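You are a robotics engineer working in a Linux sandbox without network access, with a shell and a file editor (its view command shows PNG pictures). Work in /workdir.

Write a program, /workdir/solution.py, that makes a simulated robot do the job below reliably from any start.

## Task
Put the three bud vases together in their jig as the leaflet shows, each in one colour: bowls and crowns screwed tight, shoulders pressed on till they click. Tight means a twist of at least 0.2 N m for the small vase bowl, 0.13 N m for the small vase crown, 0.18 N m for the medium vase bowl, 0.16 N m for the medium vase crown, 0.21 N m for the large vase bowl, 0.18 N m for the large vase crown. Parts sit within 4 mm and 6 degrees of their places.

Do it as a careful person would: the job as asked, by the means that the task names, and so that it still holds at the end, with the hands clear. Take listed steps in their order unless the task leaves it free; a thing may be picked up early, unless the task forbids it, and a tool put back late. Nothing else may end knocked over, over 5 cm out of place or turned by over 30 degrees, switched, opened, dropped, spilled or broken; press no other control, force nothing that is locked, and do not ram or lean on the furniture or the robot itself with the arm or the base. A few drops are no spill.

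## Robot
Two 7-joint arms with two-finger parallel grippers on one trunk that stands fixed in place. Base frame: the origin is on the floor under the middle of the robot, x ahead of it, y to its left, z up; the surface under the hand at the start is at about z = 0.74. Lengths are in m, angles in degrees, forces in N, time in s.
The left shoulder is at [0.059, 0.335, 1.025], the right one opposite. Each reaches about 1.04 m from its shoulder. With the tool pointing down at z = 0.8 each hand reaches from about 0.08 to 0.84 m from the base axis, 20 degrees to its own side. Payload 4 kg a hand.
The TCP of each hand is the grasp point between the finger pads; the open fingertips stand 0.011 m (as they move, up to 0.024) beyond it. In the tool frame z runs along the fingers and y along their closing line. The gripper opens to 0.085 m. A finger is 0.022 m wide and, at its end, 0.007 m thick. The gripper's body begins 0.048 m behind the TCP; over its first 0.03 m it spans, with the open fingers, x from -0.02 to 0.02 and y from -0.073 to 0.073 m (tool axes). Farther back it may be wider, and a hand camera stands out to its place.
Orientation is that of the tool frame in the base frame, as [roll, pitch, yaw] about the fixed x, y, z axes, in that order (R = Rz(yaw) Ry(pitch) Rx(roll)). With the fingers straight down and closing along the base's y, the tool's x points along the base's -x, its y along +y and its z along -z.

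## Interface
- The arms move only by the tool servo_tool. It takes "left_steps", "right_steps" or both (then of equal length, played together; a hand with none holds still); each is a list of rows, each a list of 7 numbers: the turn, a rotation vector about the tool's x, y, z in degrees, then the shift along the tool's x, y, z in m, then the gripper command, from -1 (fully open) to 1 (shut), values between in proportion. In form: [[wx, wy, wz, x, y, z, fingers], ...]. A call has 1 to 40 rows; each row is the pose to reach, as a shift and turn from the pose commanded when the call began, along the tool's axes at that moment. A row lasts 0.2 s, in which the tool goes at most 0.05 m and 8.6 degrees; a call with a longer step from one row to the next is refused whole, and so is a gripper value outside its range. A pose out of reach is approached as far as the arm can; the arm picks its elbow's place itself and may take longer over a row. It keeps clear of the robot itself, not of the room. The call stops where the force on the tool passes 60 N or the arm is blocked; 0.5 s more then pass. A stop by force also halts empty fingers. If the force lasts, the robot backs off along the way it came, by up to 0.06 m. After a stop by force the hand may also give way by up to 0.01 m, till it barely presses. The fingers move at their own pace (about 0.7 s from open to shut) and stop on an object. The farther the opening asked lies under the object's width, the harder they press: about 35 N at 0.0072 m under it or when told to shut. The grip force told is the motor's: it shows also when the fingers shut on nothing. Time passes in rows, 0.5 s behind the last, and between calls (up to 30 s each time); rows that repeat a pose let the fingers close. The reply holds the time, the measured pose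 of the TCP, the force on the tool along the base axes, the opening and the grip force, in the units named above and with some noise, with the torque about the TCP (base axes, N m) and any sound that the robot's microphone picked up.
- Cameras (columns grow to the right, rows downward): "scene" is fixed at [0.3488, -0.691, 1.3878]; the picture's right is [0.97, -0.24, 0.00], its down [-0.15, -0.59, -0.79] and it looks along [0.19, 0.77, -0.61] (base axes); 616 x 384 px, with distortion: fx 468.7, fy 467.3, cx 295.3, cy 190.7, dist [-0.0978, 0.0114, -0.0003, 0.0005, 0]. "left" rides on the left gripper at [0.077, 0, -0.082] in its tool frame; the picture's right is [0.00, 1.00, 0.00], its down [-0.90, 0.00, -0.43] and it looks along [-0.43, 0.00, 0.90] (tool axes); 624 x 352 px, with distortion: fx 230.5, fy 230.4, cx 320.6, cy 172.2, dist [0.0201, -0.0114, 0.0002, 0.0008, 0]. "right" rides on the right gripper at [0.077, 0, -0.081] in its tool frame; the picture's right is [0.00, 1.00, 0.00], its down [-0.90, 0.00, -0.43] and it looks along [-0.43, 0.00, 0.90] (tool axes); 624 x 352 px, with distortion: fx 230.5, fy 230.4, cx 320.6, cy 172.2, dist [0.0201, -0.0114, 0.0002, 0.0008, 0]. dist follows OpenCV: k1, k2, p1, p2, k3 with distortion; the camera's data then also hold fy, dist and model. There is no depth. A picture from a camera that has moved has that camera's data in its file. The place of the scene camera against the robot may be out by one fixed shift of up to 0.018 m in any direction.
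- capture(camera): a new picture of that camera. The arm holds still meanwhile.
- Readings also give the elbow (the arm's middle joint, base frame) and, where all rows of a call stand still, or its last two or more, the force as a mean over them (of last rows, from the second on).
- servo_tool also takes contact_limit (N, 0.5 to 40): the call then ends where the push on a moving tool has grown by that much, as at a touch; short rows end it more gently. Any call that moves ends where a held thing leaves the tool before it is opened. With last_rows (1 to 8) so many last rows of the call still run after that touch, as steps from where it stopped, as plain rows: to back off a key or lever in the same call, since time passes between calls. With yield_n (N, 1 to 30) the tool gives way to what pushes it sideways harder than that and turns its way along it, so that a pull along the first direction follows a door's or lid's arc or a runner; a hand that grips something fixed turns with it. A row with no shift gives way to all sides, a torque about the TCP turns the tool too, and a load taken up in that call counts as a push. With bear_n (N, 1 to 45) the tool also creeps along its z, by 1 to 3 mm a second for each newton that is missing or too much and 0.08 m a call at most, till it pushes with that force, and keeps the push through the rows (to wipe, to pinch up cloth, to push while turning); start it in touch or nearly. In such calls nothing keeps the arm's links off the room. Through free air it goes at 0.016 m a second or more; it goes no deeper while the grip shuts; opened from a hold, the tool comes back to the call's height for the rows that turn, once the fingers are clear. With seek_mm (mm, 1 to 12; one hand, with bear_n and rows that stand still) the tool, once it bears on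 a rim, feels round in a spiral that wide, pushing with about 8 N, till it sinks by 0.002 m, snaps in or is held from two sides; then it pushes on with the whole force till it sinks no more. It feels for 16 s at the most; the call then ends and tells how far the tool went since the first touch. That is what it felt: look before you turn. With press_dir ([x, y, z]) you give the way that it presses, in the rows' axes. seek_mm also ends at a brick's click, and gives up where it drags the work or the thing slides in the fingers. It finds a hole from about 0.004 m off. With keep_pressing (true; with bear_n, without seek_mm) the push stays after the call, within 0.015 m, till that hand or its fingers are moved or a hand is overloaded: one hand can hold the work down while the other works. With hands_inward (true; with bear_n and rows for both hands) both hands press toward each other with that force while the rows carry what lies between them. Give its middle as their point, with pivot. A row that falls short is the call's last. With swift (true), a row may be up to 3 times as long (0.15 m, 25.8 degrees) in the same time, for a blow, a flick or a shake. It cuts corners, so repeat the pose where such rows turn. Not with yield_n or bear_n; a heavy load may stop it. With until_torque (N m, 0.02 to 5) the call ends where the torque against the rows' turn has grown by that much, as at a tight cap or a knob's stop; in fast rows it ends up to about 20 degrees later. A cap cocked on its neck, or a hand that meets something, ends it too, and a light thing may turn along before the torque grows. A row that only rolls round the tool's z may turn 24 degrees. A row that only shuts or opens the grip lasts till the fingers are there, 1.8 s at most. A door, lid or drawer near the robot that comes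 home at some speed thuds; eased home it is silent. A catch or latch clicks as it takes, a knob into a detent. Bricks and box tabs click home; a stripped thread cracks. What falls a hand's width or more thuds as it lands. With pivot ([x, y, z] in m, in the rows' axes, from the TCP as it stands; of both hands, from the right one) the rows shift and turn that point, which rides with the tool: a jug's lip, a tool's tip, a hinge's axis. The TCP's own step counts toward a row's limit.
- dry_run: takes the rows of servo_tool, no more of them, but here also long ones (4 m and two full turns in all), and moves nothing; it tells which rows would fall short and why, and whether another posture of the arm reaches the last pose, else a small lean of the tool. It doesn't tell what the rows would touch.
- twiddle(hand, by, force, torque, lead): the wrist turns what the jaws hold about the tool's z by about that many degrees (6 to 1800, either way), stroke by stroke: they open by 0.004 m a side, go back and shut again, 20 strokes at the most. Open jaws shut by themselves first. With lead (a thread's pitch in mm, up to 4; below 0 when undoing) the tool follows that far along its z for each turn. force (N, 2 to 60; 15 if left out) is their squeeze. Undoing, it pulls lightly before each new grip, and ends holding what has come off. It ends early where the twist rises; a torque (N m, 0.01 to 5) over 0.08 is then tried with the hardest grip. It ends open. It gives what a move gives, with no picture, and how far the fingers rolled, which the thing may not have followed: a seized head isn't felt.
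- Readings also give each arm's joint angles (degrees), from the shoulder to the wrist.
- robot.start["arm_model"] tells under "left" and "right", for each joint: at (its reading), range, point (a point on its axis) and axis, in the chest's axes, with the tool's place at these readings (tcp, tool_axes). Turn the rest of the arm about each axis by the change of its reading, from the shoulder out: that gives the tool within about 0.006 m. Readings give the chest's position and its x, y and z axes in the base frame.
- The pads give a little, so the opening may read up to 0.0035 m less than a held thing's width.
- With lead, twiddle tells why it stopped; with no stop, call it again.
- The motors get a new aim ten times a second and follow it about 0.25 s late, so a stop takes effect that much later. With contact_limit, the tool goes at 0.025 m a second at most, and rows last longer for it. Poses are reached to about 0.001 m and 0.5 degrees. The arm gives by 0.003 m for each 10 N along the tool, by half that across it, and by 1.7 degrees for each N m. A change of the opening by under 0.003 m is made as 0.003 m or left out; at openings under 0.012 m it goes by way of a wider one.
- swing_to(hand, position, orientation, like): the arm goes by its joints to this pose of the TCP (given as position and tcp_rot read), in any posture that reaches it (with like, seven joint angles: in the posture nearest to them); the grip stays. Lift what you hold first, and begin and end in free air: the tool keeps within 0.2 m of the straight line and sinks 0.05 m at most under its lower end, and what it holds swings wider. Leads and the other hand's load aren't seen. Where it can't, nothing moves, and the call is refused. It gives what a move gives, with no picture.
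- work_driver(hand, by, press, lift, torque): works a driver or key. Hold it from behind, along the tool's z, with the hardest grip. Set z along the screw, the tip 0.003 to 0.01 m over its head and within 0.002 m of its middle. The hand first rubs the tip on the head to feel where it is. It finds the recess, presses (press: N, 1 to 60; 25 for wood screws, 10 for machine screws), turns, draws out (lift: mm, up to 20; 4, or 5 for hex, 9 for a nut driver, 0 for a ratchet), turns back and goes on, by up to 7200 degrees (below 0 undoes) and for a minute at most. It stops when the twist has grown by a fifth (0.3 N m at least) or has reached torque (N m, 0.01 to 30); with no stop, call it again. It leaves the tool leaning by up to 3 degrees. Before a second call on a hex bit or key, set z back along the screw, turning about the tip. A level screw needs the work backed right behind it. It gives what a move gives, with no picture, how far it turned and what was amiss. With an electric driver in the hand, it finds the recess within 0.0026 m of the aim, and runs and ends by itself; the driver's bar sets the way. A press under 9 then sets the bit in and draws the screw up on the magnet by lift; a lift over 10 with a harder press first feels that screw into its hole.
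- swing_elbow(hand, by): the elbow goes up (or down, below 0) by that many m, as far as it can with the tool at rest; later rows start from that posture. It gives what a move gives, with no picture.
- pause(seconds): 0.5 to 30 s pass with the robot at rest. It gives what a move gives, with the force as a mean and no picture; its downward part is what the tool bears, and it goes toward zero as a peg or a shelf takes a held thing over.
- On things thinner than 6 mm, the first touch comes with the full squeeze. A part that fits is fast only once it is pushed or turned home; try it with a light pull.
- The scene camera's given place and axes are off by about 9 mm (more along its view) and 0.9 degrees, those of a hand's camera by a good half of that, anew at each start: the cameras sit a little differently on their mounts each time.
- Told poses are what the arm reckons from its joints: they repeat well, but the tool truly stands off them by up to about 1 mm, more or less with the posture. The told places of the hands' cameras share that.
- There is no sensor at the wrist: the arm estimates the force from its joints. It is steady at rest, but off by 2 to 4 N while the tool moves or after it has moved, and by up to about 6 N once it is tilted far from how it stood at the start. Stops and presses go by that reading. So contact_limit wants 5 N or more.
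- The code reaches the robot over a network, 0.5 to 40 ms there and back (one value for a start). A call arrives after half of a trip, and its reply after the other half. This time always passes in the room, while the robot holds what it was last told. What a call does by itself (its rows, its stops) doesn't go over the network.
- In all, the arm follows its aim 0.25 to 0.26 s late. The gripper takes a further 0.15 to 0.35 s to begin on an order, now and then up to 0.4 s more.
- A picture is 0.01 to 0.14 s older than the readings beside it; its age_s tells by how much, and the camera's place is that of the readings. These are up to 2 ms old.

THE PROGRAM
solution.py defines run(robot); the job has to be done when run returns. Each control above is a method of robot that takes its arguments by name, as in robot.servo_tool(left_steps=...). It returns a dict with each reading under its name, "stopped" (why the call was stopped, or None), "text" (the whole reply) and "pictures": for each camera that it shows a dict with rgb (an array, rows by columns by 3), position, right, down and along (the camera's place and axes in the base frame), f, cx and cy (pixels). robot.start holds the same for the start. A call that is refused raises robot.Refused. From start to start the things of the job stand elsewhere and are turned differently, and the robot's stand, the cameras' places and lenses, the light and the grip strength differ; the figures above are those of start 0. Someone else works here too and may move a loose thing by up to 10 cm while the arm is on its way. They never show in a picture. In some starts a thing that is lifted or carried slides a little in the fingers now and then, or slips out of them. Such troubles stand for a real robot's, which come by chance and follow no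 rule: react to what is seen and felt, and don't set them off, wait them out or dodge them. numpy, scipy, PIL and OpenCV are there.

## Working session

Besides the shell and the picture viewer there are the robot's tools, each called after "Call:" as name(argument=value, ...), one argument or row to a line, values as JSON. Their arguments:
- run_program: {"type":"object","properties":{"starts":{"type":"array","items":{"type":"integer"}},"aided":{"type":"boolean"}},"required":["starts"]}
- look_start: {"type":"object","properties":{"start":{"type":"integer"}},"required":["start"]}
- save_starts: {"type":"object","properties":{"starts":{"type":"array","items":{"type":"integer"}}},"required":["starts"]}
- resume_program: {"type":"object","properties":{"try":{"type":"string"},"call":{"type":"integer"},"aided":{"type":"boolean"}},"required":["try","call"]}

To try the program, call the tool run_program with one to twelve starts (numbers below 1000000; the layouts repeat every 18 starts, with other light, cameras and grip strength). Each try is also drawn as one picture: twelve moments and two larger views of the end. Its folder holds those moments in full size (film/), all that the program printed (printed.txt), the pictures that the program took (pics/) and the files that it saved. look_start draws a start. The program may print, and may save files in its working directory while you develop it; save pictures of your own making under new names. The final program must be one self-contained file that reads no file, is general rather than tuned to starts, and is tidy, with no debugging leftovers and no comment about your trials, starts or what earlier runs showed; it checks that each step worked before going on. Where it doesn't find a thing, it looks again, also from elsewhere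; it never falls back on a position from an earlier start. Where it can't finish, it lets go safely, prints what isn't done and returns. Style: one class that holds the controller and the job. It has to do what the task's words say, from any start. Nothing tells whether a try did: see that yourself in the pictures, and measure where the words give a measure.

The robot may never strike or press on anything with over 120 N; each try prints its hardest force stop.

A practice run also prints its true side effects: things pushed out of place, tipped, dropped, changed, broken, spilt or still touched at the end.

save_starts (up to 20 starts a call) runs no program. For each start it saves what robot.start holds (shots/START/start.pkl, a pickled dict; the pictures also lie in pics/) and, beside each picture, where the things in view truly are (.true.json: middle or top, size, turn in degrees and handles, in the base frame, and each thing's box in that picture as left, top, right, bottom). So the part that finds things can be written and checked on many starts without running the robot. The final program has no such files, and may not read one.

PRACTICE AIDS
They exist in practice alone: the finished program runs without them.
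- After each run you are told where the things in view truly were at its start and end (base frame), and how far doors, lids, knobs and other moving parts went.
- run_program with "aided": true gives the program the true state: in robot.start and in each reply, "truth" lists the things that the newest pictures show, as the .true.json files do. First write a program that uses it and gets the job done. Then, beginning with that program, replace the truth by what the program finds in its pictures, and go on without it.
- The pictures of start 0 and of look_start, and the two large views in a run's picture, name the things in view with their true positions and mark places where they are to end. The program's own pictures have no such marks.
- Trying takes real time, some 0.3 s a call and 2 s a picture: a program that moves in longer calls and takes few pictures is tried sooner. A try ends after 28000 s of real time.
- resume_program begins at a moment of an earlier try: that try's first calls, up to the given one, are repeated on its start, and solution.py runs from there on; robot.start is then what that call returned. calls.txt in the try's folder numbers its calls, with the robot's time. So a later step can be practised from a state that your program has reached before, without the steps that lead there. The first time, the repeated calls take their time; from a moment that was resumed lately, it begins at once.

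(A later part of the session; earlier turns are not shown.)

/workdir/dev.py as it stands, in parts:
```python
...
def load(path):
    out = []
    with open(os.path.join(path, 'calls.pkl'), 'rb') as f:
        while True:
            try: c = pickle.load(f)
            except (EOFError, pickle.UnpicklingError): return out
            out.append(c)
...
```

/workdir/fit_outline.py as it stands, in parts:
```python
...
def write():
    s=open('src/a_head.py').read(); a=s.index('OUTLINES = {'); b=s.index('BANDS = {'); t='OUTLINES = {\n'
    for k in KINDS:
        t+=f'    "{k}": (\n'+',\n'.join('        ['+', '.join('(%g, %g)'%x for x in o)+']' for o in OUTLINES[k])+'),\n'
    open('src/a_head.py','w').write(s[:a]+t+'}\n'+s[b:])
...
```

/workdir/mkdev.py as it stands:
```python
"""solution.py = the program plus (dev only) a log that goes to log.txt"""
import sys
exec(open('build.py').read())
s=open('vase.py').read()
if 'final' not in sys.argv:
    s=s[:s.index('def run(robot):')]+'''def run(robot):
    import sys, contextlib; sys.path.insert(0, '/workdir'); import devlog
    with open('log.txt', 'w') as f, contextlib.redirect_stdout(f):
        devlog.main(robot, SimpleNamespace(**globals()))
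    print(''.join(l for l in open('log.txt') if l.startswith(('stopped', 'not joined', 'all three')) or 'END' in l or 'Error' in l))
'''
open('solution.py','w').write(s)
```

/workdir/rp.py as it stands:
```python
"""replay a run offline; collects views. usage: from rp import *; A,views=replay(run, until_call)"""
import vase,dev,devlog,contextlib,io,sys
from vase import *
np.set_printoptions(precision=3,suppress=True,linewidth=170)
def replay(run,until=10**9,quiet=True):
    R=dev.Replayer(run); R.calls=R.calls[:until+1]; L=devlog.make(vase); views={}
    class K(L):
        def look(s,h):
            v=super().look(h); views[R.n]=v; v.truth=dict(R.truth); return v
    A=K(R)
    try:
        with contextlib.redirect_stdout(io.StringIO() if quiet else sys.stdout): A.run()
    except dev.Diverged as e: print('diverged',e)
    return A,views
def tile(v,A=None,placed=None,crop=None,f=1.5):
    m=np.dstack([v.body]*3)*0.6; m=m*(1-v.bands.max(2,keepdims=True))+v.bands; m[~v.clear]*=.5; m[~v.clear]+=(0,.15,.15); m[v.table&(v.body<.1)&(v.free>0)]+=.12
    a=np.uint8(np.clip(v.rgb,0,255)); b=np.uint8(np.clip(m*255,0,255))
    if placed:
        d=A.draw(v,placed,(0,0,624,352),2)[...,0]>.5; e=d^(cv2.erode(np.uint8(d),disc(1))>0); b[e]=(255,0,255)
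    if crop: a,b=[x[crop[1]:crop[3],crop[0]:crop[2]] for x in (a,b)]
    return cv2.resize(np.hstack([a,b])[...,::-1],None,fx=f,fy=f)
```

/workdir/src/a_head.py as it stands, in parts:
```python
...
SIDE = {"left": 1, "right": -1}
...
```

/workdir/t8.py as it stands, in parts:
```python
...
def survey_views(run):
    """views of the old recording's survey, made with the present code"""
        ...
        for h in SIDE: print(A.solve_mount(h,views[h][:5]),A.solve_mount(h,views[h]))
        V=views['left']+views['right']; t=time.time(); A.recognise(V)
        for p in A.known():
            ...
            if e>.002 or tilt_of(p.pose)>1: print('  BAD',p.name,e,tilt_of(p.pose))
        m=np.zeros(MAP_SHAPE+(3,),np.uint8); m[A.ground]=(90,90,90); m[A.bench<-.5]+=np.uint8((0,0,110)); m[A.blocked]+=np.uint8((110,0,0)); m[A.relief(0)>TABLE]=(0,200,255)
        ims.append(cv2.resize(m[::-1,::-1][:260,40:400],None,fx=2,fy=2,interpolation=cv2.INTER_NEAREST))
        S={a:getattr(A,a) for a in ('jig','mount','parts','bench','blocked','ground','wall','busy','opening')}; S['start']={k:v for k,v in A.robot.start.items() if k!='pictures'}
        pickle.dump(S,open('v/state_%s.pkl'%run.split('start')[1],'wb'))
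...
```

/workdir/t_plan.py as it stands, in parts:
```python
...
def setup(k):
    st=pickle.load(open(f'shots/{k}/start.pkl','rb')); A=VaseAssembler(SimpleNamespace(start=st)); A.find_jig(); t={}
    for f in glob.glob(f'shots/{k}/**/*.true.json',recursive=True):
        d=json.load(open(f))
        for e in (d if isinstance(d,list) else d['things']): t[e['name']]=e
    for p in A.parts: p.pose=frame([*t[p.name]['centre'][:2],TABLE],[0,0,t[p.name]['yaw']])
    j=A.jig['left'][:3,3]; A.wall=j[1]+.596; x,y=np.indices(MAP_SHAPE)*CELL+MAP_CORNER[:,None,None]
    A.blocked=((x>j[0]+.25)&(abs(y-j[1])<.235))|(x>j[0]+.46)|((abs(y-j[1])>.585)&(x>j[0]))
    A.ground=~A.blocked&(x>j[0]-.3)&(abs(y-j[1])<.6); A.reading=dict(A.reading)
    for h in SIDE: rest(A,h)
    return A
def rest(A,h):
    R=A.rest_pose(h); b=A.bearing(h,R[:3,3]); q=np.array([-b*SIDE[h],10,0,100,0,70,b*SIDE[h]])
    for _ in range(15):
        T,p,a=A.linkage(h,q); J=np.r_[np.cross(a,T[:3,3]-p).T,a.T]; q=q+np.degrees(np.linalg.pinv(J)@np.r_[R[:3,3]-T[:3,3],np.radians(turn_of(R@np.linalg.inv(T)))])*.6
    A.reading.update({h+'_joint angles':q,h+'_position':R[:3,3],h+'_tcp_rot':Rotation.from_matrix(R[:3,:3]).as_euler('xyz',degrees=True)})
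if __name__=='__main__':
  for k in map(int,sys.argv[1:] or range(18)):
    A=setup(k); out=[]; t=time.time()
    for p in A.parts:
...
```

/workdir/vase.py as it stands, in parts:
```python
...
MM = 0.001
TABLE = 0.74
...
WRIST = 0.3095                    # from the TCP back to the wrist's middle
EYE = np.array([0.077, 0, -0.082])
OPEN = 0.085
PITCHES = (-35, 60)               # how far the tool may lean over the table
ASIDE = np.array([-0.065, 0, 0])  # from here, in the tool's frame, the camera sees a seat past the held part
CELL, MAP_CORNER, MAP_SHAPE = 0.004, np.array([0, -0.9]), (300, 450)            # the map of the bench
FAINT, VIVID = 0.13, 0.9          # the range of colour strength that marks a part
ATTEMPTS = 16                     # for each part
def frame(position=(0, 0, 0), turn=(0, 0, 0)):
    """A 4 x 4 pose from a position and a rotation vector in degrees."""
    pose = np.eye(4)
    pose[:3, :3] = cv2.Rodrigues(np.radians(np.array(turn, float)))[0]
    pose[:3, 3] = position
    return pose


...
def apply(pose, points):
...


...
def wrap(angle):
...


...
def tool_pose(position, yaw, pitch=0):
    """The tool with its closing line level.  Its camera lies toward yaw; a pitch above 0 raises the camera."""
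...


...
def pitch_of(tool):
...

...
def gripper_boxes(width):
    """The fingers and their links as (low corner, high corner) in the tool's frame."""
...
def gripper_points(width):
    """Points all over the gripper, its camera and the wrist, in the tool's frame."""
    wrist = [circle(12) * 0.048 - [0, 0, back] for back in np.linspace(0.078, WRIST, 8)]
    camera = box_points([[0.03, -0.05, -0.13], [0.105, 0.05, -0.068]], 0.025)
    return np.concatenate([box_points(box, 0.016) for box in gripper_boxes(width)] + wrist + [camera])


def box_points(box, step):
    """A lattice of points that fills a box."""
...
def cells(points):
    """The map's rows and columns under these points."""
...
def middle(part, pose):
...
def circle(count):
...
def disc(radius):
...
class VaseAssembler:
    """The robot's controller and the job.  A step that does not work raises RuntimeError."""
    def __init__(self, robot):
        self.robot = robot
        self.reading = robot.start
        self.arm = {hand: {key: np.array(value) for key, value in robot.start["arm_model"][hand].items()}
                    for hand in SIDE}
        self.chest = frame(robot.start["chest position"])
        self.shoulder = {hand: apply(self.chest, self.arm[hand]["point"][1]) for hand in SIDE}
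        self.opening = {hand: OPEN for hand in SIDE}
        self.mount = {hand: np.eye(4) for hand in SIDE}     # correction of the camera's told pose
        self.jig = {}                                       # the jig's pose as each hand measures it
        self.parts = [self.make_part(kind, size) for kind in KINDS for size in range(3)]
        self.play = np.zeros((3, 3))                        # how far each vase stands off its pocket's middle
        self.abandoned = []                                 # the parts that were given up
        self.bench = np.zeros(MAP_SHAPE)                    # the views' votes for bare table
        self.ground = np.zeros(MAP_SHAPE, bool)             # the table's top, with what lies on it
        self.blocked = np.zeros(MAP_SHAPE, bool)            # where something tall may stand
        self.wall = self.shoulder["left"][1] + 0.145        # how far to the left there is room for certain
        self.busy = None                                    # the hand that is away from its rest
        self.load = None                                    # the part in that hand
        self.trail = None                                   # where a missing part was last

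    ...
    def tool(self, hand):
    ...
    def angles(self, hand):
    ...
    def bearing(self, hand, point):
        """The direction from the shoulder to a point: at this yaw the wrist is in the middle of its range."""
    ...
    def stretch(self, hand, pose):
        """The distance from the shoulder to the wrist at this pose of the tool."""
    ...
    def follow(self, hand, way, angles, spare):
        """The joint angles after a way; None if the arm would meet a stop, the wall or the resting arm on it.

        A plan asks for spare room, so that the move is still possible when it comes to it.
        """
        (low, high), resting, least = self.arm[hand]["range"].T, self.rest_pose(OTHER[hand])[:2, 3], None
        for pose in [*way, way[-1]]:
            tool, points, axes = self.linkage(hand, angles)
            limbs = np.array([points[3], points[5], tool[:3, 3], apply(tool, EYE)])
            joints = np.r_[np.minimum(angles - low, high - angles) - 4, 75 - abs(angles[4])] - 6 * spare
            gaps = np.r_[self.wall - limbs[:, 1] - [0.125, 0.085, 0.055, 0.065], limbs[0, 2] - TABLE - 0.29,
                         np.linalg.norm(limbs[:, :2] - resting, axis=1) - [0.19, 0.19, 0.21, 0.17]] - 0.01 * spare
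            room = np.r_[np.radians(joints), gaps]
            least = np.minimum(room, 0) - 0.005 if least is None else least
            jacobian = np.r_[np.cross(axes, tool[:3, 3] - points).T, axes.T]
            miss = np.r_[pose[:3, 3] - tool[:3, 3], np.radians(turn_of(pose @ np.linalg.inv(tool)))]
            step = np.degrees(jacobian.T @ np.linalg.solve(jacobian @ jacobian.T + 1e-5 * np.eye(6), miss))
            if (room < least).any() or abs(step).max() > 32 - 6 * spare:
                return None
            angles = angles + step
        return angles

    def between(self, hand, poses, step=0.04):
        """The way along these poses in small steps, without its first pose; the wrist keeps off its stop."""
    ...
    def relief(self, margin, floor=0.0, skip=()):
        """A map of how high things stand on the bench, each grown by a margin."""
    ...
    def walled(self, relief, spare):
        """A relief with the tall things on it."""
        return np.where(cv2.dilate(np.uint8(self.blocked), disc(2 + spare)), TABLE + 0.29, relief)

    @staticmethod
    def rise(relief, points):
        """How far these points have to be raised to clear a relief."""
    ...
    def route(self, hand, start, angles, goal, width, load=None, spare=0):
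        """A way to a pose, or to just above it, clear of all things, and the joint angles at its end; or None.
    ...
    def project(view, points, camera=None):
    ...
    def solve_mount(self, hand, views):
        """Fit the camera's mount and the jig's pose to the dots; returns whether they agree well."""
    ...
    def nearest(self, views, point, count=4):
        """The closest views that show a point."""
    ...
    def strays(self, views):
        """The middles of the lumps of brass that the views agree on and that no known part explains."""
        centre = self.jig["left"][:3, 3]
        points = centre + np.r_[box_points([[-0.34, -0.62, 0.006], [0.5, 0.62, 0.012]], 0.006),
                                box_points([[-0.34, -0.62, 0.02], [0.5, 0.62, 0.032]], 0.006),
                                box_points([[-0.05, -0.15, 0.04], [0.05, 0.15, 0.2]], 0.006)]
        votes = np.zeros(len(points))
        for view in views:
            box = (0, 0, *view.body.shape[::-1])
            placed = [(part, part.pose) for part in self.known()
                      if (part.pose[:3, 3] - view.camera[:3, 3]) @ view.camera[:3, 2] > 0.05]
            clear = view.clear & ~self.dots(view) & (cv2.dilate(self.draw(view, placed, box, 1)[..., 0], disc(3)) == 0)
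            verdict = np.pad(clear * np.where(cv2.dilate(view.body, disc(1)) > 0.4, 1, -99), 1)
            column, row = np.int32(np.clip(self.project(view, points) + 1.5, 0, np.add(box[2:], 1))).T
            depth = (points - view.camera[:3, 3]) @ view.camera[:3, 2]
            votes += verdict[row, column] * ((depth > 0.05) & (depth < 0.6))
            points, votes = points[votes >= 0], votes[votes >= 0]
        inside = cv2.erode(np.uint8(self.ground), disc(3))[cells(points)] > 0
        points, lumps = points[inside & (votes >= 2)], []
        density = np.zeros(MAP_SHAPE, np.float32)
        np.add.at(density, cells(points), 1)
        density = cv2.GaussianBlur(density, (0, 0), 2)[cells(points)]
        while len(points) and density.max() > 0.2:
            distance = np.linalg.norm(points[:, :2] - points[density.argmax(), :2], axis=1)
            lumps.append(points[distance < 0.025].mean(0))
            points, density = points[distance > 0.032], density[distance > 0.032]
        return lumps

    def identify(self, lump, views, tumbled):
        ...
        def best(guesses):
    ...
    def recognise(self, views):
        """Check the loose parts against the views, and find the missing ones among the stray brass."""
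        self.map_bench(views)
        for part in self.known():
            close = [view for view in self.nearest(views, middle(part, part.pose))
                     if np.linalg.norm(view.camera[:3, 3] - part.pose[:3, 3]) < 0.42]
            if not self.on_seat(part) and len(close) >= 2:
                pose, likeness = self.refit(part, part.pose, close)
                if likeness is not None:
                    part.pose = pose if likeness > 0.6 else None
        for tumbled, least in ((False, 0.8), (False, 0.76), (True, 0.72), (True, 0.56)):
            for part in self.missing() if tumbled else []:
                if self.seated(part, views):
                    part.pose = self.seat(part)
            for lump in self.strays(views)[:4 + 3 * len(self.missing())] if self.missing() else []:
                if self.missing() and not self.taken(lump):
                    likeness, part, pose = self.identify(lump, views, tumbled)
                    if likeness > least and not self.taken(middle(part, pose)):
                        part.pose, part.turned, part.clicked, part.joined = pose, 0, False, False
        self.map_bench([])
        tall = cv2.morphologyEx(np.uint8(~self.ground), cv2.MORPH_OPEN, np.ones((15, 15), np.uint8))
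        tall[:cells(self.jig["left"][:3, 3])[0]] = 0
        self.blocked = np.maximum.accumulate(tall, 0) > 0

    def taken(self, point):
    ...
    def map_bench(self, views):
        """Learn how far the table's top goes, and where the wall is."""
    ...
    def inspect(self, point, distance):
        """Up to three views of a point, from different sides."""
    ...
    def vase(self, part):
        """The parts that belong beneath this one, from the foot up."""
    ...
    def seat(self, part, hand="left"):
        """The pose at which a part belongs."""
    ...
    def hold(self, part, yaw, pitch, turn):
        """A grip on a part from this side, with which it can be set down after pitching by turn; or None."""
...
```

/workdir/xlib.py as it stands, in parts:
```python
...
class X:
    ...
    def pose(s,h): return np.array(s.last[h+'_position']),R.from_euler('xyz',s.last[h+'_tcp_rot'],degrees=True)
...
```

View /workdir/v/a.png

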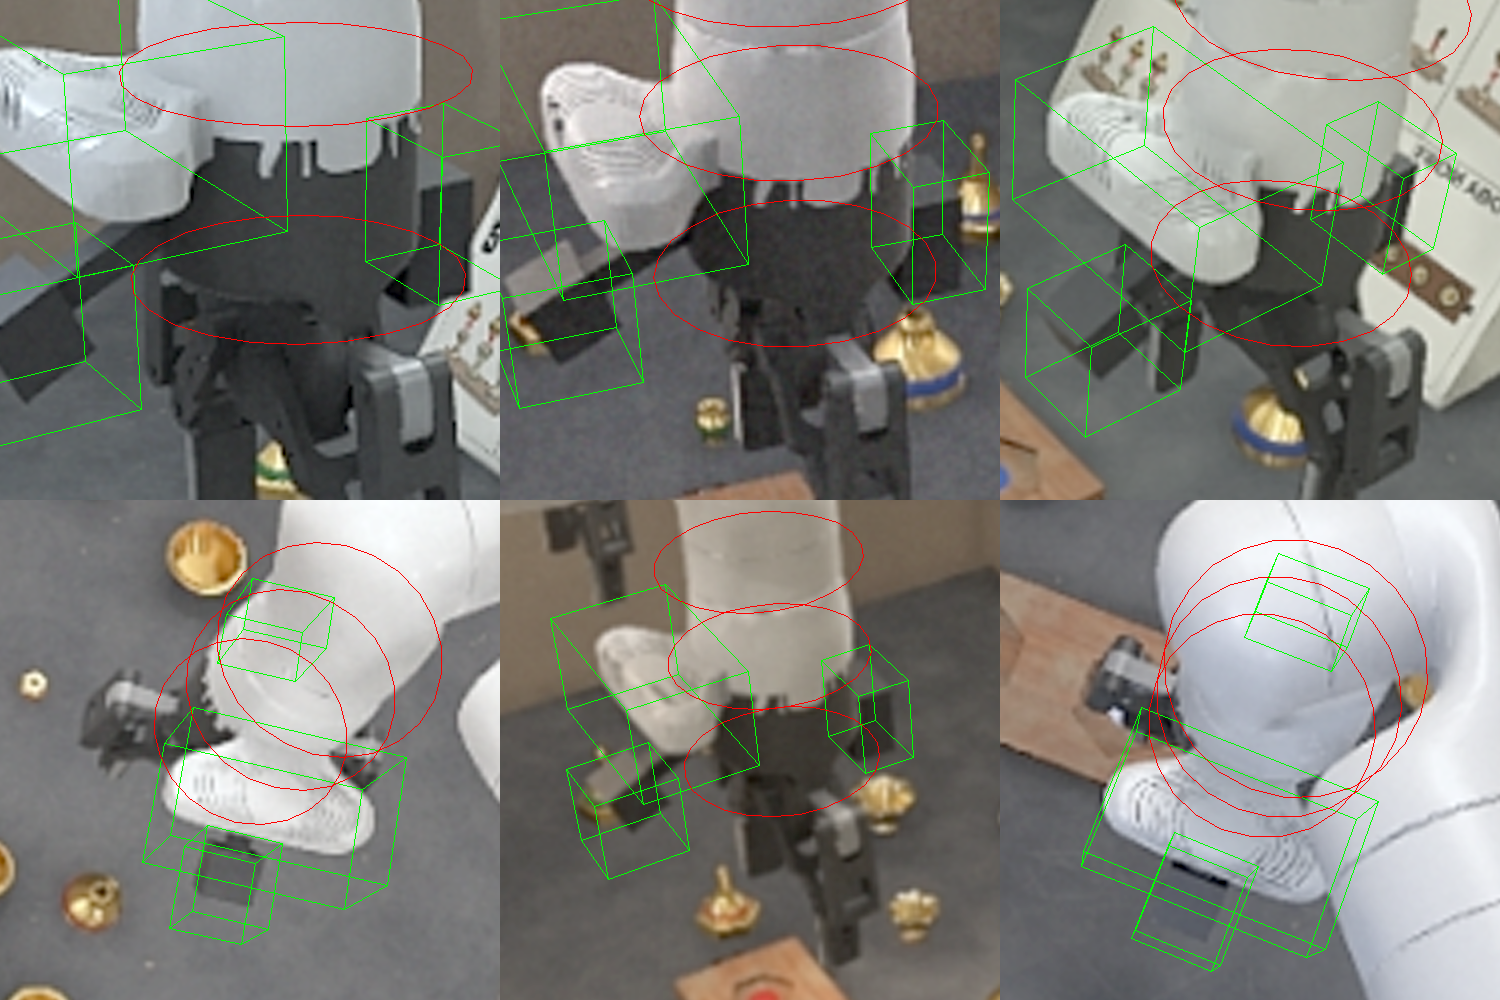

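```bash
cd /workdir && python3 - <<'E'
import re
def sub(f,a,b):
    s=open(f).read(); assert s.count(a)==1,(f,a,s.count(a)); open(f,'w').write(s.replace(a,b))
sub('src/a_head.py','''    wrist = [circle(12) * 0.048 - [0, 0, back] for back in np.linspace(0.078, WRIST, 8)]
    camera = box_points([[0.03, -0.05, -0.13], [0.105, 0.05, -0.068]], 0.025)
    return np.concatenate([box_points(box, 0.016) for box in gripper_boxes(width)] + wrist + [camera])
''','''    wrist = [circle(12) * 0.045 - [0, 0, back] for back in np.linspace(0.078, WRIST, 8)]
    return np.concatenate([box_points(box, 0.016) for box in gripper_boxes(width)] + wrist
                          + [box_points(box, 0.025) for box in FITTINGS])
''')
sub('src/a_head.py','''OPEN = 0.085
''','''FITTINGS = (([0.03, -0.018, -0.112], [0.102, 0.018, -0.07]), ([0.03, -0.047, -0.165], [0.078, 0.047, -0.122]),
            ([-0.06, -0.018, -0.12], [-0.035, 0.018, -0.078]))      # the camera and the housings on the wrist
OPEN = 0.085
''')
sub('src/a_head.py','''FAINT, VIVID''','''LEAFLET_TOP, LEAFLET_SLOPE = 0.29, 2.7                                          # the most that it is high and steep
FAINT, VIVID''')
sub('src/b_move.py','''        self.blocked = np.zeros(MAP_SHAPE, bool)            # where something tall may stand
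''','''        self.backdrop = np.zeros(MAP_SHAPE)                 # the heights of the leaflet and the wall behind it
''')
sub('src/b_move.py','''        """A relief with the tall things on it."""
        return np.where(cv2.dilate(np.uint8(self.blocked), disc(2 + spare)), TABLE + 0.29, relief)
''','''        """A relief with the leaflet and the wall on it."""
        return np.maximum(TABLE + cv2.dilate(self.backdrop, disc(2 + spare)), relief)
''')
sub('src/e_find.py','''        self.blocked = np.maximum.accumulate(tall, 0) > 0
''','''        self.backdrop = np.minimum(np.maximum.accumulate(tall, 0).cumsum(0) * CELL * LEAFLET_SLOPE, LEAFLET_TOP)
        self.backdrop[np.flatnonzero(self.ground.any(1))[-1]:] = LEAFLET_TOP
''')
sub('src/e_find.py','''        inside = cv2.erode(np.uint8(self.ground), disc(3))[cells(points)] > 0
        points, lumps = points[inside & (votes >= 2)], []
''','''        beside = cv2.dilate(np.uint8(self.ground), disc(9))[cells(points)] > 0
        points, lumps = points[beside & (votes >= 2)], []
''')
sub('src/e_find.py','''        return lumps
''','''        inside = cv2.erode(np.uint8(self.ground), disc(3))
        return sorted(lumps, key=lambda lump: not inside[cells(lump)])
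''')
sub('t8.py',"m[A.blocked]+=np.uint8((110,0,0))","m[...,0]+=np.uint8(A.backdrop*500)")
sub('t8.py',"'blocked',","'backdrop',")
sub('t_plan.py',"    A.blocked=((x>j[0]+.25)&(abs(y-j[1])<.235))|(x>j[0]+.46)|((abs(y-j[1])>.585)&(x>j[0]))","    B=((x>j[0]+.25)&(abs(y-j[1])<.235))|(x>j[0]+.47)|((abs(y-j[1])>.585)&(x>j[0])); A.backdrop=np.minimum(B.cumsum(0)*CELL*2.7,.29); A.backdrop[x>j[0]+.47]=.29")
sub('t_plan.py',"~A.blocked","~B")
sub('t8.py',"A.recognise(V)","A.map_bench(V); L=A.strays(V); print(len(L),'lumps; phantoms',[(i,l.round(2).tolist()) for i,l in enumerate(L) if min(np.linalg.norm(l[:2]-t['centre'][:2]) for t in A.robot.truth.values())>.03]); A.bench[:]=0; A.recognise(V)")
E
python3 mkdev.py && python3 lint.py; cat > t9.py <<'E'
from vase import *
import pickle,json,glob,itertools
ims=[]
for k in (2,17,12):
    st=pickle.load(open(f'shots/{k}/start.pkl','rb')); A=VaseAssembler(SimpleNamespace(start=st)); p=st['pictures']['scene']
    cam=frame(p['position']); cam[:3,:3]=np.c_[p['right'],p['down'],p['along']]; v=SimpleNamespace(camera=cam,lens=p)
    t=json.load(open(f'shots/{k}/pics/000_scene.true.json')); t=t if isinstance(t,list) else t['things']; L=[e for e in t if e['name']=='leaflet']
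    if not L: continue
    L=L[0]; t=[e for e in t if 'box' in e and ('stem' in e['name'] or 'bowl' in e['name'] or 'crown' in e['name'] or 'should' in e['name'])]; key='box'
    X=np.array([e['centre'] for e in t]); U=np.array([[(e[key][0]+e[key][2])/2,(e[key][1]+e[key][3])/2] for e in t])
    r=least_squares(lambda q:np.r_[(A.project(v,X,cam@frame(q[:3]*MM,q[3:]))-U).ravel(),q/[8,8,8,1,1,1]],np.zeros(6),loss='soft_l1'); v.camera=cam@frame(r.x[:3]*MM,r.x[3:])
    im=cv2.resize(p['rgb'][...,::-1],None,fx=2,fy=2,interpolation=cv2.INTER_CUBIC); T=frame([*L['centre'][:2],TABLE],[0,0,L['yaw']+90])
    for slope,col in ((2,(0,255,0)),(2.7,(0,0,255))):
        P=np.array([[-.0965,-.21,0],[-.0965,.21,0],[-.0965+.265/slope,.21,.265],[-.0965+.265/slope,-.21,.265]])
        cv2.polylines(im,[np.int32((A.project(v,apply(T,P))+.5)*2)],True,col,1)
    c=np.int32(A.project(v,np.array(L['centre']))*2); x,y=np.clip(c-250,0,[616*2-500,384*2-500]); ims.append(im[y:y+500,x:x+500])
cv2.imwrite('v/b.png',np.hstack(ims))
E
python3 t9.py; (timeout 560 python3 t8.py runs/016_start{0,1,3,5,12,13} > v/t8.txt 2>&1 &) ; timeout 500 python3 t_plan.py; sleep 45; cat v/t8.txt
```

```text
long lines: [299, 609, 821, 890, 918, 993, 996, 1097, 1114, 1117, 1243]
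0 [0.509 0.078] 4s L0 L0 L0 l25>L0 R0 L0 r0>L0 R0 R0 L0 L0 r25>R-45 L0 R0 l40>L0
1 [ 0.551 -0.021] 2s L0 L0 L0 R0 L0 R0 R0 R0 r20>R0 R0 l25>L0 R-45 R0 R0 FAIL[0.376 0.273]
2 [ 0.56  -0.033] 7s L0 L0 l20>L0 L0 L0 l0>R0 R0 R0 R0 R0 L0 l5>R-45 l15>L0 R0 R0
3 [0.509 0.042] 3s L0 L0 L0 l25>L0 L0 r25>R0 R0 R0 R0 R0 L0 L-45 L0 r25>R0 L0
4 [ 0.566 -0.042] 3s L0 L0 l0>R0 R0 L0 r25>R0 R0 L0 R0 R0 L0 R-30 l-15>L0 r55>R0 l0>R0
5 [0.617 0.081] 5s L0 L0 L0 FAIL[ 0.026 -0.17 ] L0 L0 L0 r10>L0 R0 FAIL[ 0.355 -0.247] L0 r15>R-45 l20>L0 L0 l20>R0
6 [ 0.608 -0.075] 8s L0 L0 l25>R0 R0 R0 l10>R0 r20>R0 R0 R0 R0 l15>R0 R-45 L0 r25>R0 l0>R0
7 [ 0.563 -0.033] 2s L0 L0 L0 l35>L0 L0 l0>R0 r25>R0 R0 R0 R0 R0 R-45 L0 R0 l5>R0
8 [ 0.611 -0.081] 7s L0 l0>R0 l25>R0 r15>R0 R0 R0 r15>R0 R0 R0 R0 R0 R-45 L0 R0 l15>R0
9 [ 0.563 -0.024] 10s L0 L0 L0 L0 l15>L0 l0>R0 r15>R0 R0 R0 R0 l25>L0 R-45 L0 R0 l0>R0
10 [ 0.611 -0.069] 6s L0 L0 l20>R0 r15>R0 l10>R0 R0 R0 R0 R0 r15>R0 l25>R0 r35>R-45 r-15>L0 r20>R0 l0>R0
11 [0.569 0.024] 2s L0 L0 L0 l15>L0 L0 L0 r0>L0 R0 R0 r0>L0 L0 R-45 r5>L0 FAIL[ 0.304 -0.262] l10>R0
12 [0.557 0.084] 2s L0 L0 L0 r0>L0 L0 l15>R0 L0 L0 r15>R0 L0 L0 L-45 L0 FAIL[ 0.296 -0.219] L0
13 [ 0.557 -0.123] 2s L0 L0 l0>R0 L0 R0 R0 R0 R0 R0 R0 r25>R0 R-45 l20>L0 R0 l0>R0
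14 [ 0.554 -0.096] 5s L0 L0 l0>R0 L0 l50>L0 R0 R0 L0 r35>R0 R0 R0 R-45 R0 R0 FAIL[0.323 0.261]
15 [ 0.605 -0.015] 5s L0 L0 l0>R0 L0 l15>L0 l0>R0 r10>L0 R0 R0 r25>L0 l15>L0 r15>R-45 L0 R0 l0>R0
16 [ 0.557 -0.006] 2s L0 L0 L0 L0 R0 R0 R0 L0 r20>R0 r15>R0 R0 R-45 l25>L0 R0 FAIL[0.363 0.268]
17 [ 0.512 -0.072] 5s L0 L0 L0 L0 R0 FAIL[0.23  0.034] r-5>R0 R0 R0 R0 L0 R-45 R0 R0 l0>R0
runs/016_start0 {'left': 11, 'right': 11}
True True
True True
29 lumps; phantoms [(20, [0.89, 0.39, 0.75]), (22, [0.41, -0.51, 0.76]), (23, [0.5, -0.51, 0.76]), (24, [0.65, -0.51, 0.76]), (25, [0.45, -0.51, 0.76]), (26, [0.68, -0.52, 0.75]), (27, [0.53, -0.52, 0.76]), (28, [0.38, -0.52, 0.75])]
  93.2 #0 recognise 22 views 10s missing [] moved []
  93.2 #0    jig [0.5111, 0.0801] [0.5119, 0.0797] wall 0.676 tilted []
runs/016_start1 {'left': 11, 'right': 11}
True True
True True
38 lumps; phantoms [(11, [0.69, -0.61, 0.76]), (17, [0.37, 0.2, 0.75]), (18, [0.85, -0.37, 0.75]), (22, [1.02, -0.37, 0.77]), (23, [0.61, -0.11, 0.92]), (25, [0.45, -0.61, 0.76]), (26, [0.51, -0.61, 0.76]), (27, [0.56, -0.62, 0.75]), (28, [0.48, -0.61, 0.76]), (29, [0.42, -0.62, 0.75]), (30, [0.97, 0.26, 0.75]), (32, [0.66, -0.62, 0.75]), (33, [1.03, 0.37, 0.76]), (34, [1.04, -0.4, 0.75]), (35, [1.04, -0.49, 0.75]), (36, [1.01, 0.58, 0.75]), (37, [1.02, -0.46, 0.77])]
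  84.7 #0 recognise 22 views 33s missing [] moved []
  84.7 #0    jig [0.5608, -0.021] [0.5617, -0.0202] wall 0.572 tilted []
runs/016_start3 {'left': 11, 'right': 11}
True True
True True
58 lumps; phantoms [(14, [0.97, 0.6, 0.77]), (17, [0.48, 0.44, 0.75]), (18, [0.41, 0.61, 0.77]), (19, [0.65, 0.61, 0.77]), (21, [0.53, 0.61, 0.77]), (22, [0.87, -0.29, 0.75]), (23, [0.96, 0.31, 0.77]), (24, [0.97, 0.5, 0.77]), (25, [0.96, 0.46, 0.77]), (26, [0.97, 0.41, 0.77]), (27, [0.47, 0.61, 0.77]), (28, [0.49, -0.11, 0.91]), (29, [0.54, 0.64, 0.76]), (30, [0.66, 0.64, 0.76]), (31, [0.49, 0.63, 0.76]), (32, [0.58, 0.63, 0.76]), (33, [0.99, 0.63, 0.76]), (34, [0.42, 0.64, 0.76]), (35, [0.99, 0.34, 0.76]), (36, [0.48, -0.56, 0.76]), (37, [0.64, -0.56, 0.76]), (38, [0.41, -0.56, 0.76]), (39, [0.45, -0.56, 0.76]), (40, [0.99, 0.48, 0.76]), (41, [0.99, 0.53, 0.76]), (42, [0.27, 0.63, 0.75]), (43, [0.62, 0.65, 0.76]), (44, [0.46, 0.64, 0.76]), (45, [1.0, 0.4, 0.76]), (46, [0.94, 0.63, 0.76]), (47, [0.89, 0.63, 0.75]), (48, [1.0, 0.37, 0.76]), (49, [0.18, 0.49, 0.76]), (50, [0.52, -0.57, 0.75]), (51, [0.99, 0.44, 0.76]), (52, [0.62, -0.57, 0.75]), (53, [0.38, -0.57, 0.75]), (54, [1.0, 0.57, 0.75]), (55, [0.31, 0.63, 0.75]), (56, [0.24, 0.65, 0.75]), (57, [0.98, -0.27, 0.76])]
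  89.2 #0 recognise 22 views 12s missing [] moved []
  89.2 #0    jig [0.5112, 0.0306] [0.5113, 0.0305] wall 0.624 tilted []
runs/016_start5 {'left': 11, 'right': 11}
True True
True True
24 lumps; phantoms [(15, [0.54, 0.26, 0.75]), (21, [0.75, -0.51, 0.76]), (22, [0.71, -0.51, 0.76]), (23, [0.78, -0.53, 0.75])]
  84.6 #0 recognise 22 views 13s missing [] moved []
  84.6 #0    jig [0.6114, 0.0792] [0.6106, 0.0791] wall 0.672 tilted []
  BAD small vase stem 0.002400137798731898 0.0
  BAD large vase stem 0.0020511872869453836 0.0
  BAD small vase bowl 0.0020898320535249417 0.0
runs/016_start12 {'left': 11, 'right': 11}
True True
True True
37 lumps; phantoms [(17, [0.81, -0.25, 0.75]), (22, [0.44, 0.69, 0.76]), (23, [0.56, 0.69, 0.76]), (24, [0.23, 0.55, 0.76]), (25, [0.49, 0.69, 0.76]), (26, [0.46, -0.51, 0.76]), (27, [0.52, -0.51, 0.76]), (28, [0.23, 0.6, 0.76]), (29, [0.7, -0.51, 0.76]), (30, [0.24, 0.52, 0.77]), (31, [0.52, 0.69, 0.77]), (32, [1.03, -0.23, 0.77]), (33, [0.55, -0.5, 0.77]), (34, [1.05, -0.3, 0.75]), (35, [1.05, -0.26, 0.75]), (36, [1.04, 0.69, 0.76])]
  88.6 #0 recognise 22 views 16s missing [] moved []
  88.6 #0    jig [0.5609, 0.0804] [0.5614, 0.0806] wall 0.672 tilted []
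  BAD large vase crown 0.00220779930465757 0.0
runs/016_start13 {'left': 11, 'right': 11}
True True
True True
31 lumps; phantoms [(17, [0.73, -0.35, 0.76]), (18, [0.67, 0.26, 0.75]), (20, [0.74, 0.24, 0.75]), (23, [0.61, -0.39, 0.77]), (24, [0.7, -0.71, 0.76]), (25, [0.49, -0.71, 0.76]), (26, [0.53, -0.71, 0.76]), (27, [0.56, -0.71, 0.76]), (28, [0.44, -0.71, 0.76]), (29, [0.23, -0.59, 0.77]), (30, [0.73, -0.72, 0.75])]
  84.9 #0 recognise 22 views 14s missing [] moved []
  84.9 #0    jig [0.5615, -0.119] [0.5614, -0.1203] wall 0.479 tilted []
```

View /workdir/v/b.png

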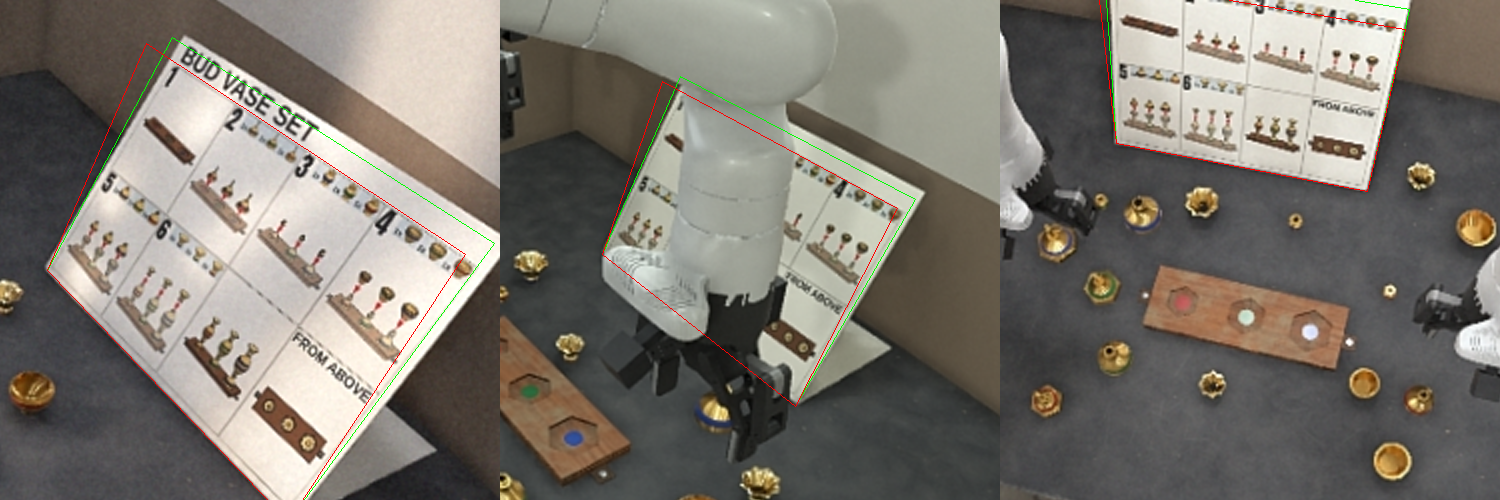

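```bash
cd /workdir && sed -i 's/LEAFLET_SLOPE = 0.29, 2.7 /LEAFLET_SLOPE = 0.29, 2.0 /' src/a_head.py && sed -i 's/CELL\*2.7/CELL*2/' t_plan.py && python3 mkdev.py && python3 - <<'E'
s=open('t_plan.py').read()
s=s.replace("def rest(A,h):","""def real(k):
    S=pickle.load(open(f'v/state_{k}.pkl','rb')); A=VaseAssembler(SimpleNamespace(start=S.pop('start'))); A.__dict__.update(S); A.reading=dict(A.reading)
    A.backdrop=np.minimum((A.backdrop>0).cumsum(0)*CELL*LEAFLET_SLOPE,LEAFLET_TOP); A.backdrop[np.flatnonzero(A.ground.any(1))[-1]:]=LEAFLET_TOP
    for h in SIDE: rest(A,h)
    return A
def rest(A,h):""")
s=s.replace("for k in map(int,sys.argv[1:] or range(18)):\n    A=setup(k);","for k in sys.argv[1:] or range(18):\n    A=real(k[1:]) if str(k)[0]=='r' else setup(k);")
open('t_plan.py','w').write(s)
E
python3 t_plan.py r0 r1 r3 r5 r12 r13 11 14 16 17
```

```text
r0 [0.511 0.08 ] 1s L0 L0 L0 L0 R0 L0 r0>L0 R0 R0 L0 L0 r15>R-45 L0 R0 l25>L0
r1 [ 0.561 -0.021] 1s L0 L0 L0 R0 L0 R0 R0 R0 r20>R0 R0 r25>L0 R-30 R0 R0 FAIL[0.365 0.272]
r3 [0.511 0.031] 1s L0 L0 L0 L0 L0 R0 R0 R0 R0 R0 L0 R-45 L0 r25>R0 L0
r5 [0.611 0.079] 2s L0 L0 L0 FAIL[ 0.031 -0.17 ] L0 L0 L0 r10>L0 R0 FAIL[ 0.36  -0.246] L0 r20>R30 l20>L0 L0 l20>R0
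r12 [0.561 0.08 ] 2s L0 L0 L0 r0>L0 L0 l15>R0 L0 L0 r15>R0 L0 L0 L-45 L0 r30>R0 L0
r13 [ 0.562 -0.119] 2s L0 L0 l0>R0 L0 R0 R0 R0 R0 R0 R0 r15>R0 R-45 l20>L0 R0 l0>R0
11 [0.569 0.024] 2s L0 L0 L0 l15>L0 L0 L0 r0>L0 R0 R0 r0>L0 L0 R-45 r5>L0 FAIL[ 0.304 -0.262] l10>R0
14 [ 0.554 -0.096] 5s L0 L0 l0>R0 L0 l35>L0 R0 R0 L0 r35>R0 R0 R0 R-45 R0 R0 FAIL[0.323 0.261]
16 [ 0.557 -0.006] 1s L0 L0 L0 L0 R0 R0 R0 L0 r15>R0 r15>R0 R0 R-45 l25>L0 R0 FAIL[0.363 0.268]
17 [ 0.512 -0.072] 6s L0 L0 L0 L0 R0 l45>L0 r-5>R0 R0 R0 R0 L0 R-45 R0 R0 l0>R0
```

```bash
cd /workdir && cat > t10.py <<'E'
from t_plan import *
from collections import Counter
def why(A,part):
    for p in A.parts:
        if p is part: break
        p.pose=A.seat(p); p.joined=True
    print(part.name,part.pose[:3,3],'wall',A.wall); C=Counter(); best=[]
    rel=[A.walled(A.relief(m,skip=[part]),s) for m,s in ((0.012,2),(0.004,1),(0,0))]
    for hand in SIDE:
      for yaw in A.bearing(hand,part.pose[:3,3])+np.arange(-180,180,10):
        for pitch in range(-35,61,5):
            st=A.stretch(hand, tool_pose(middle(part, part.pose) + [0, 0, 0.09], yaw, pitch))
            if st>=.76: C['far']+=1; continue
            h=A.hold(part,yaw,pitch,0)
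            if not h: C['nohold']+=1; continue
            r=[A.rise(x,apply(h.tool,gripper_points(h.opening))) for x in rel]
            if r[2]>0: C['rise']+=1; continue
            ro=A.route(hand,A.tool(hand),A.angles(hand),h.tool,h.opening,None,1)
            f=ro and A.follow(hand,A.between(hand,[ro[0][-1],h.tool]),ro[1],1)
            best.append((hand,round(wrap(yaw-A.bearing(hand,part.pose[:3,3]))),pitch,round(st,3),[int(x<=0) for x in r],ro and round(ro[0][-1][2,3]-h.tool[2,3],3),f is not None))
    print(C,len(best),sum(b[-1] for b in best)); [print('  ',b) for b in best[::max(1,len(best)//14)]]
for k,n in ((1,14),(5,3),(5,9)):
    A=real(k); why(A,A.parts[n])
E
python3 t10.py
```

```text
large vase crown [0.926 0.251 0.74 ] wall 0.572
Counter({'far': 1343, 'rise': 85}) 12 2
   ('left', -50, 40, np.float64(0.76), [0, 1, 1], None, False)
   ('left', -50, 45, np.float64(0.749), [0, 1, 1], None, False)
   ('left', -50, 50, np.float64(0.74), [1, 1, 1], None, False)
   ('left', -50, 55, np.float64(0.733), [1, 1, 1], None, False)
   ('left', -50, 60, np.float64(0.728), [1, 1, 1], None, False)
   ('left', -40, 35, np.float64(0.747), [0, 0, 1], None, False)
   ('left', -40, 40, np.float64(0.731), [0, 0, 1], np.float64(0.064), True)
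   ('left', -40, 45, np.float64(0.717), [0, 0, 1], np.float64(0.064), True)
   ('left', -40, 50, np.float64(0.705), [0, 0, 1], None, False)
   ('left', -40, 55, np.float64(0.695), [0, 0, 1], None, False)
   ('left', -40, 60, np.float64(0.687), [0, 0, 1], None, False)
   ('left', 140, -35, np.float64(0.747), [0, 0, 1], None, False)
small vase stem [ 0.642 -0.091  0.74 ] wall 0.672
Counter({'rise': 1040, 'far': 388}) 12 12
   ('right', -110, -25, np.float64(0.608), [0, 0, 1], np.float64(0.082), True)
   ('right', -110, -20, np.float64(0.614), [0, 0, 1], np.float64(0.081), True)
   ('right', -110, -15, np.float64(0.621), [0, 0, 1], np.float64(0.081), True)
   ('right', -100, -10, np.float64(0.637), [0, 0, 1], np.float64(0.081), True)
   ('right', 70, 15, np.float64(0.621), [0, 0, 1], np.float64(0.081), True)
   ('right', 70, 20, np.float64(0.614), [0, 0, 1], np.float64(0.081), True)
   ('right', 70, 25, np.float64(0.608), [0, 0, 1], np.float64(0.082), True)
   ('right', 80, 10, np.float64(0.637), [0, 0, 1], np.float64(0.081), True)
   ('right', 80, 35, np.float64(0.631), [0, 0, 1], np.float64(0.081), True)
   ('right', 80, 40, np.float64(0.632), [0, 0, 1], np.float64(0.081), True)
   ('right', 90, 35, np.float64(0.661), [0, 0, 1], np.float64(0.081), True)
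   ('right', 90, 40, np.float64(0.666), [0, 0, 1], np.float64(0.081), True)
small vase shoulder [ 0.972 -0.167  0.74 ] wall 0.672
Counter({'far': 1397, 'nohold': 43}) 0 0
```

```bash
cd /workdir && cat > t11.py <<'E'
from t_plan import *
import vase,inspect,textwrap
src=textwrap.dedent(inspect.getsource(VaseAssembler.follow)).replace("            return None","            WHY.append((np.flatnonzero(room<least).tolist(),round(abs(step).max()),angles.round().tolist(),pose[:3,3].round(2).tolist(),round(pitch_of(pose)))); return None")
WHY=[]; exec(src,vars(vase)); vase.WHY=WHY; VaseAssembler.follow=vase.follow
if __name__=='__main__':
  A=real(1); part=A.parts[14]
  for p in A.parts[:14]: p.pose=A.seat(p); p.joined=True
  for yaw,pitch in ((-40,50),(-45,55),(-40,60),(-45,45)):
    hand='left'; h=A.hold(part,yaw+A.bearing(hand,part.pose[:3,3]),pitch,0); WHY.clear()
    ro=A.route(hand,A.tool(hand),A.angles(hand),h.tool,h.opening,None,1); print(yaw,pitch,ro and ro[1],h.opening,h.held[:3,3]); [print('   ',w) for w in WHY[:4]]
  import dev
  for c in dev.load('runs/016_start1'):
    if isinstance(c[2],dict):
        t=[t for t in c[2].get('truth',[]) if t['name']=='leaflet']
        if t: print(t); break
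  m=np.zeros(MAP_SHAPE+(3,),np.uint8); m[A.ground]=90; m[...,0]+=np.uint8(A.backdrop*500); m[A.relief(0)>TABLE]=(0,200,255)
  cv2.imwrite('v/a.png',cv2.resize(m[190:280,240:330][::-1,::-1],None,fx=6,fy=6,interpolation=cv2.INTER_NEAREST))
E
python3 t11.py
```

```text
-40 50 None 0.065 [-0.025 -0.     0.033]
    ([8], 6, [-18.0, 55.0, -25.0, 76.0, -10.0, 24.0, 51.0], [0.82, 0.27, 0.85], 40)
    ([8], 6, [-24.0, 41.0, -27.0, 101.0, -15.0, 13.0, 53.0], [0.69, 0.28, 0.85], 38)
    ([8], 5, [-20.0, 50.0, -26.0, 86.0, -11.0, 19.0, 51.0], [0.77, 0.28, 0.85], 39)
    ([8], 4, [-22.0, 47.0, -17.0, 79.0, -15.0, 33.0, 53.0], [0.77, 0.35, 0.86], 34)
-45 55 None 0.066 [-0.027  0.     0.03 ]
    ([8], 5, [-22.0, 51.0, -27.0, 82.0, -12.0, 22.0, 55.0], [0.79, 0.28, 0.85], 41)
    ([8], 6, [-26.0, 38.0, -28.0, 105.0, -20.0, 14.0, 57.0], [0.67, 0.28, 0.86], 38)
    ([8], 6, [-24.0, 46.0, -28.0, 91.0, -14.0, 18.0, 56.0], [0.75, 0.28, 0.85], 40)
    ([8], 4, [-25.0, 41.0, -16.0, 85.0, -16.0, 34.0, 54.0], [0.72, 0.38, 0.89], 32)
-40 60 None 0.065 [-0.028 -0.     0.028]
    ([8], 5, [-22.0, 46.0, -27.0, 90.0, -13.0, 16.0, 50.0], [0.76, 0.28, 0.86], 41)
    ([8], 7, [-30.0, 38.0, -33.0, 109.0, -20.0, 6.0, 57.0], [0.67, 0.28, 0.86], 41)
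    ([8], 6, [-23.0, 41.0, -27.0, 98.0, -16.0, 13.0, 50.0], [0.72, 0.29, 0.87], 40)
    ([8], 4, [-27.0, 40.0, -18.0, 89.0, -18.0, 29.0, 55.0], [0.72, 0.38, 0.89], 35)
-45 45 [-10.319  81.622 -25.28   14.881 -15.639  61.888  66.959] 0.066 [-0.023 -0.     0.035]
    ([8], 9, [-17.0, 64.0, -27.0, 56.0, -9.0, 39.0, 58.0], [0.87, 0.27, 0.85], 40)
    ([8], 4, [-23.0, 46.0, -28.0, 94.0, -13.0, 19.0, 58.0], [0.71, 0.27, 0.85], 37)
    ([8], 6, [-19.0, 54.0, -26.0, 76.0, -10.0, 28.0, 56.0], [0.8, 0.27, 0.85], 38)
    ([8], 4, [-20.0, 52.0, -17.0, 71.0, -13.0, 38.0, 56.0], [0.79, 0.34, 0.85], 32)
[{'name': 'leaflet', 'centre': [0.926, -0.02, 0.873], 'size': [0.42, 0.193, 0.265], 'yaw': -90.0, 'tilt': 0, 'foot_top_z': [0.74, 1.005]}]
```

View /workdir/v/a.png

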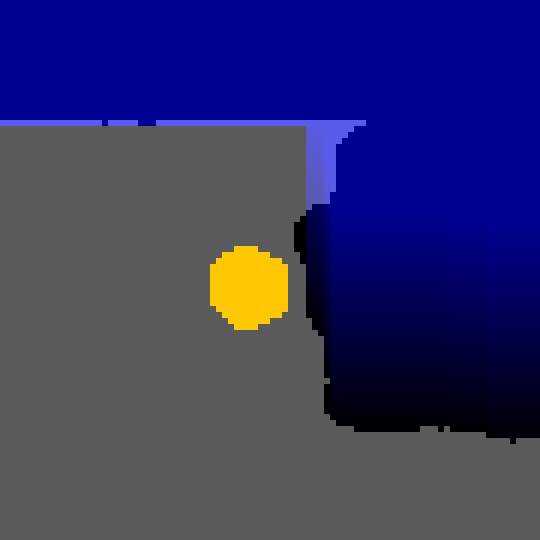

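```bash
cd /workdir && cat > t12.py <<'E'
from t8 import *
A,views=survey_views('runs/016_start5')
for h in SIDE: A.solve_mount(h,views[h][:5]),A.solve_mount(h,views[h])
ims=[]
V=[v for h in SIDE for v in views[h]]; P=apply(A.jig['right'],[0,-.162,0])
for v in A.nearest(V,P,6):
    J=A.jig[v.hand]; c=np.int32(A.project(v,apply(J,[0.008,-.162,0.003]))); f=8
    im=cv2.resize(np.pad(np.uint8(255*np.clip(v.rgb/200,0,1)**.7)[...,::-1],((30,30),(30,30),(0,0)))[c[1]:c[1]+60,c[0]:c[0]+60],None,fx=f,fy=f,interpolation=cv2.INTER_CUBIC)
    for z,col in ((0,(0,255,0)),(.003,(0,0,255))):
        Q=A.project(v,apply(J,[[-.012,-.15,z],[-.012,-.172,z],[.012,-.172,z],[.012,-.15,z]])); cv2.polylines(im,[np.int32((Q-c+30.5)*f)],False,col,1)
    for z,col in ((0,(0,255,0)),(.003,(0,0,255)),(.006,(255,0,0))): cv2.circle(im,tuple(np.int32((A.project(v,apply(J,[0,-.163,z]))-c+30.5)*f)),2,col,-1)
    ims.append(im)
cv2.imwrite('v/a.png',np.vstack([np.hstack(ims[:3]),np.hstack(ims[3:])]))
E
python3 t12.py
```

```text
(no output)
```

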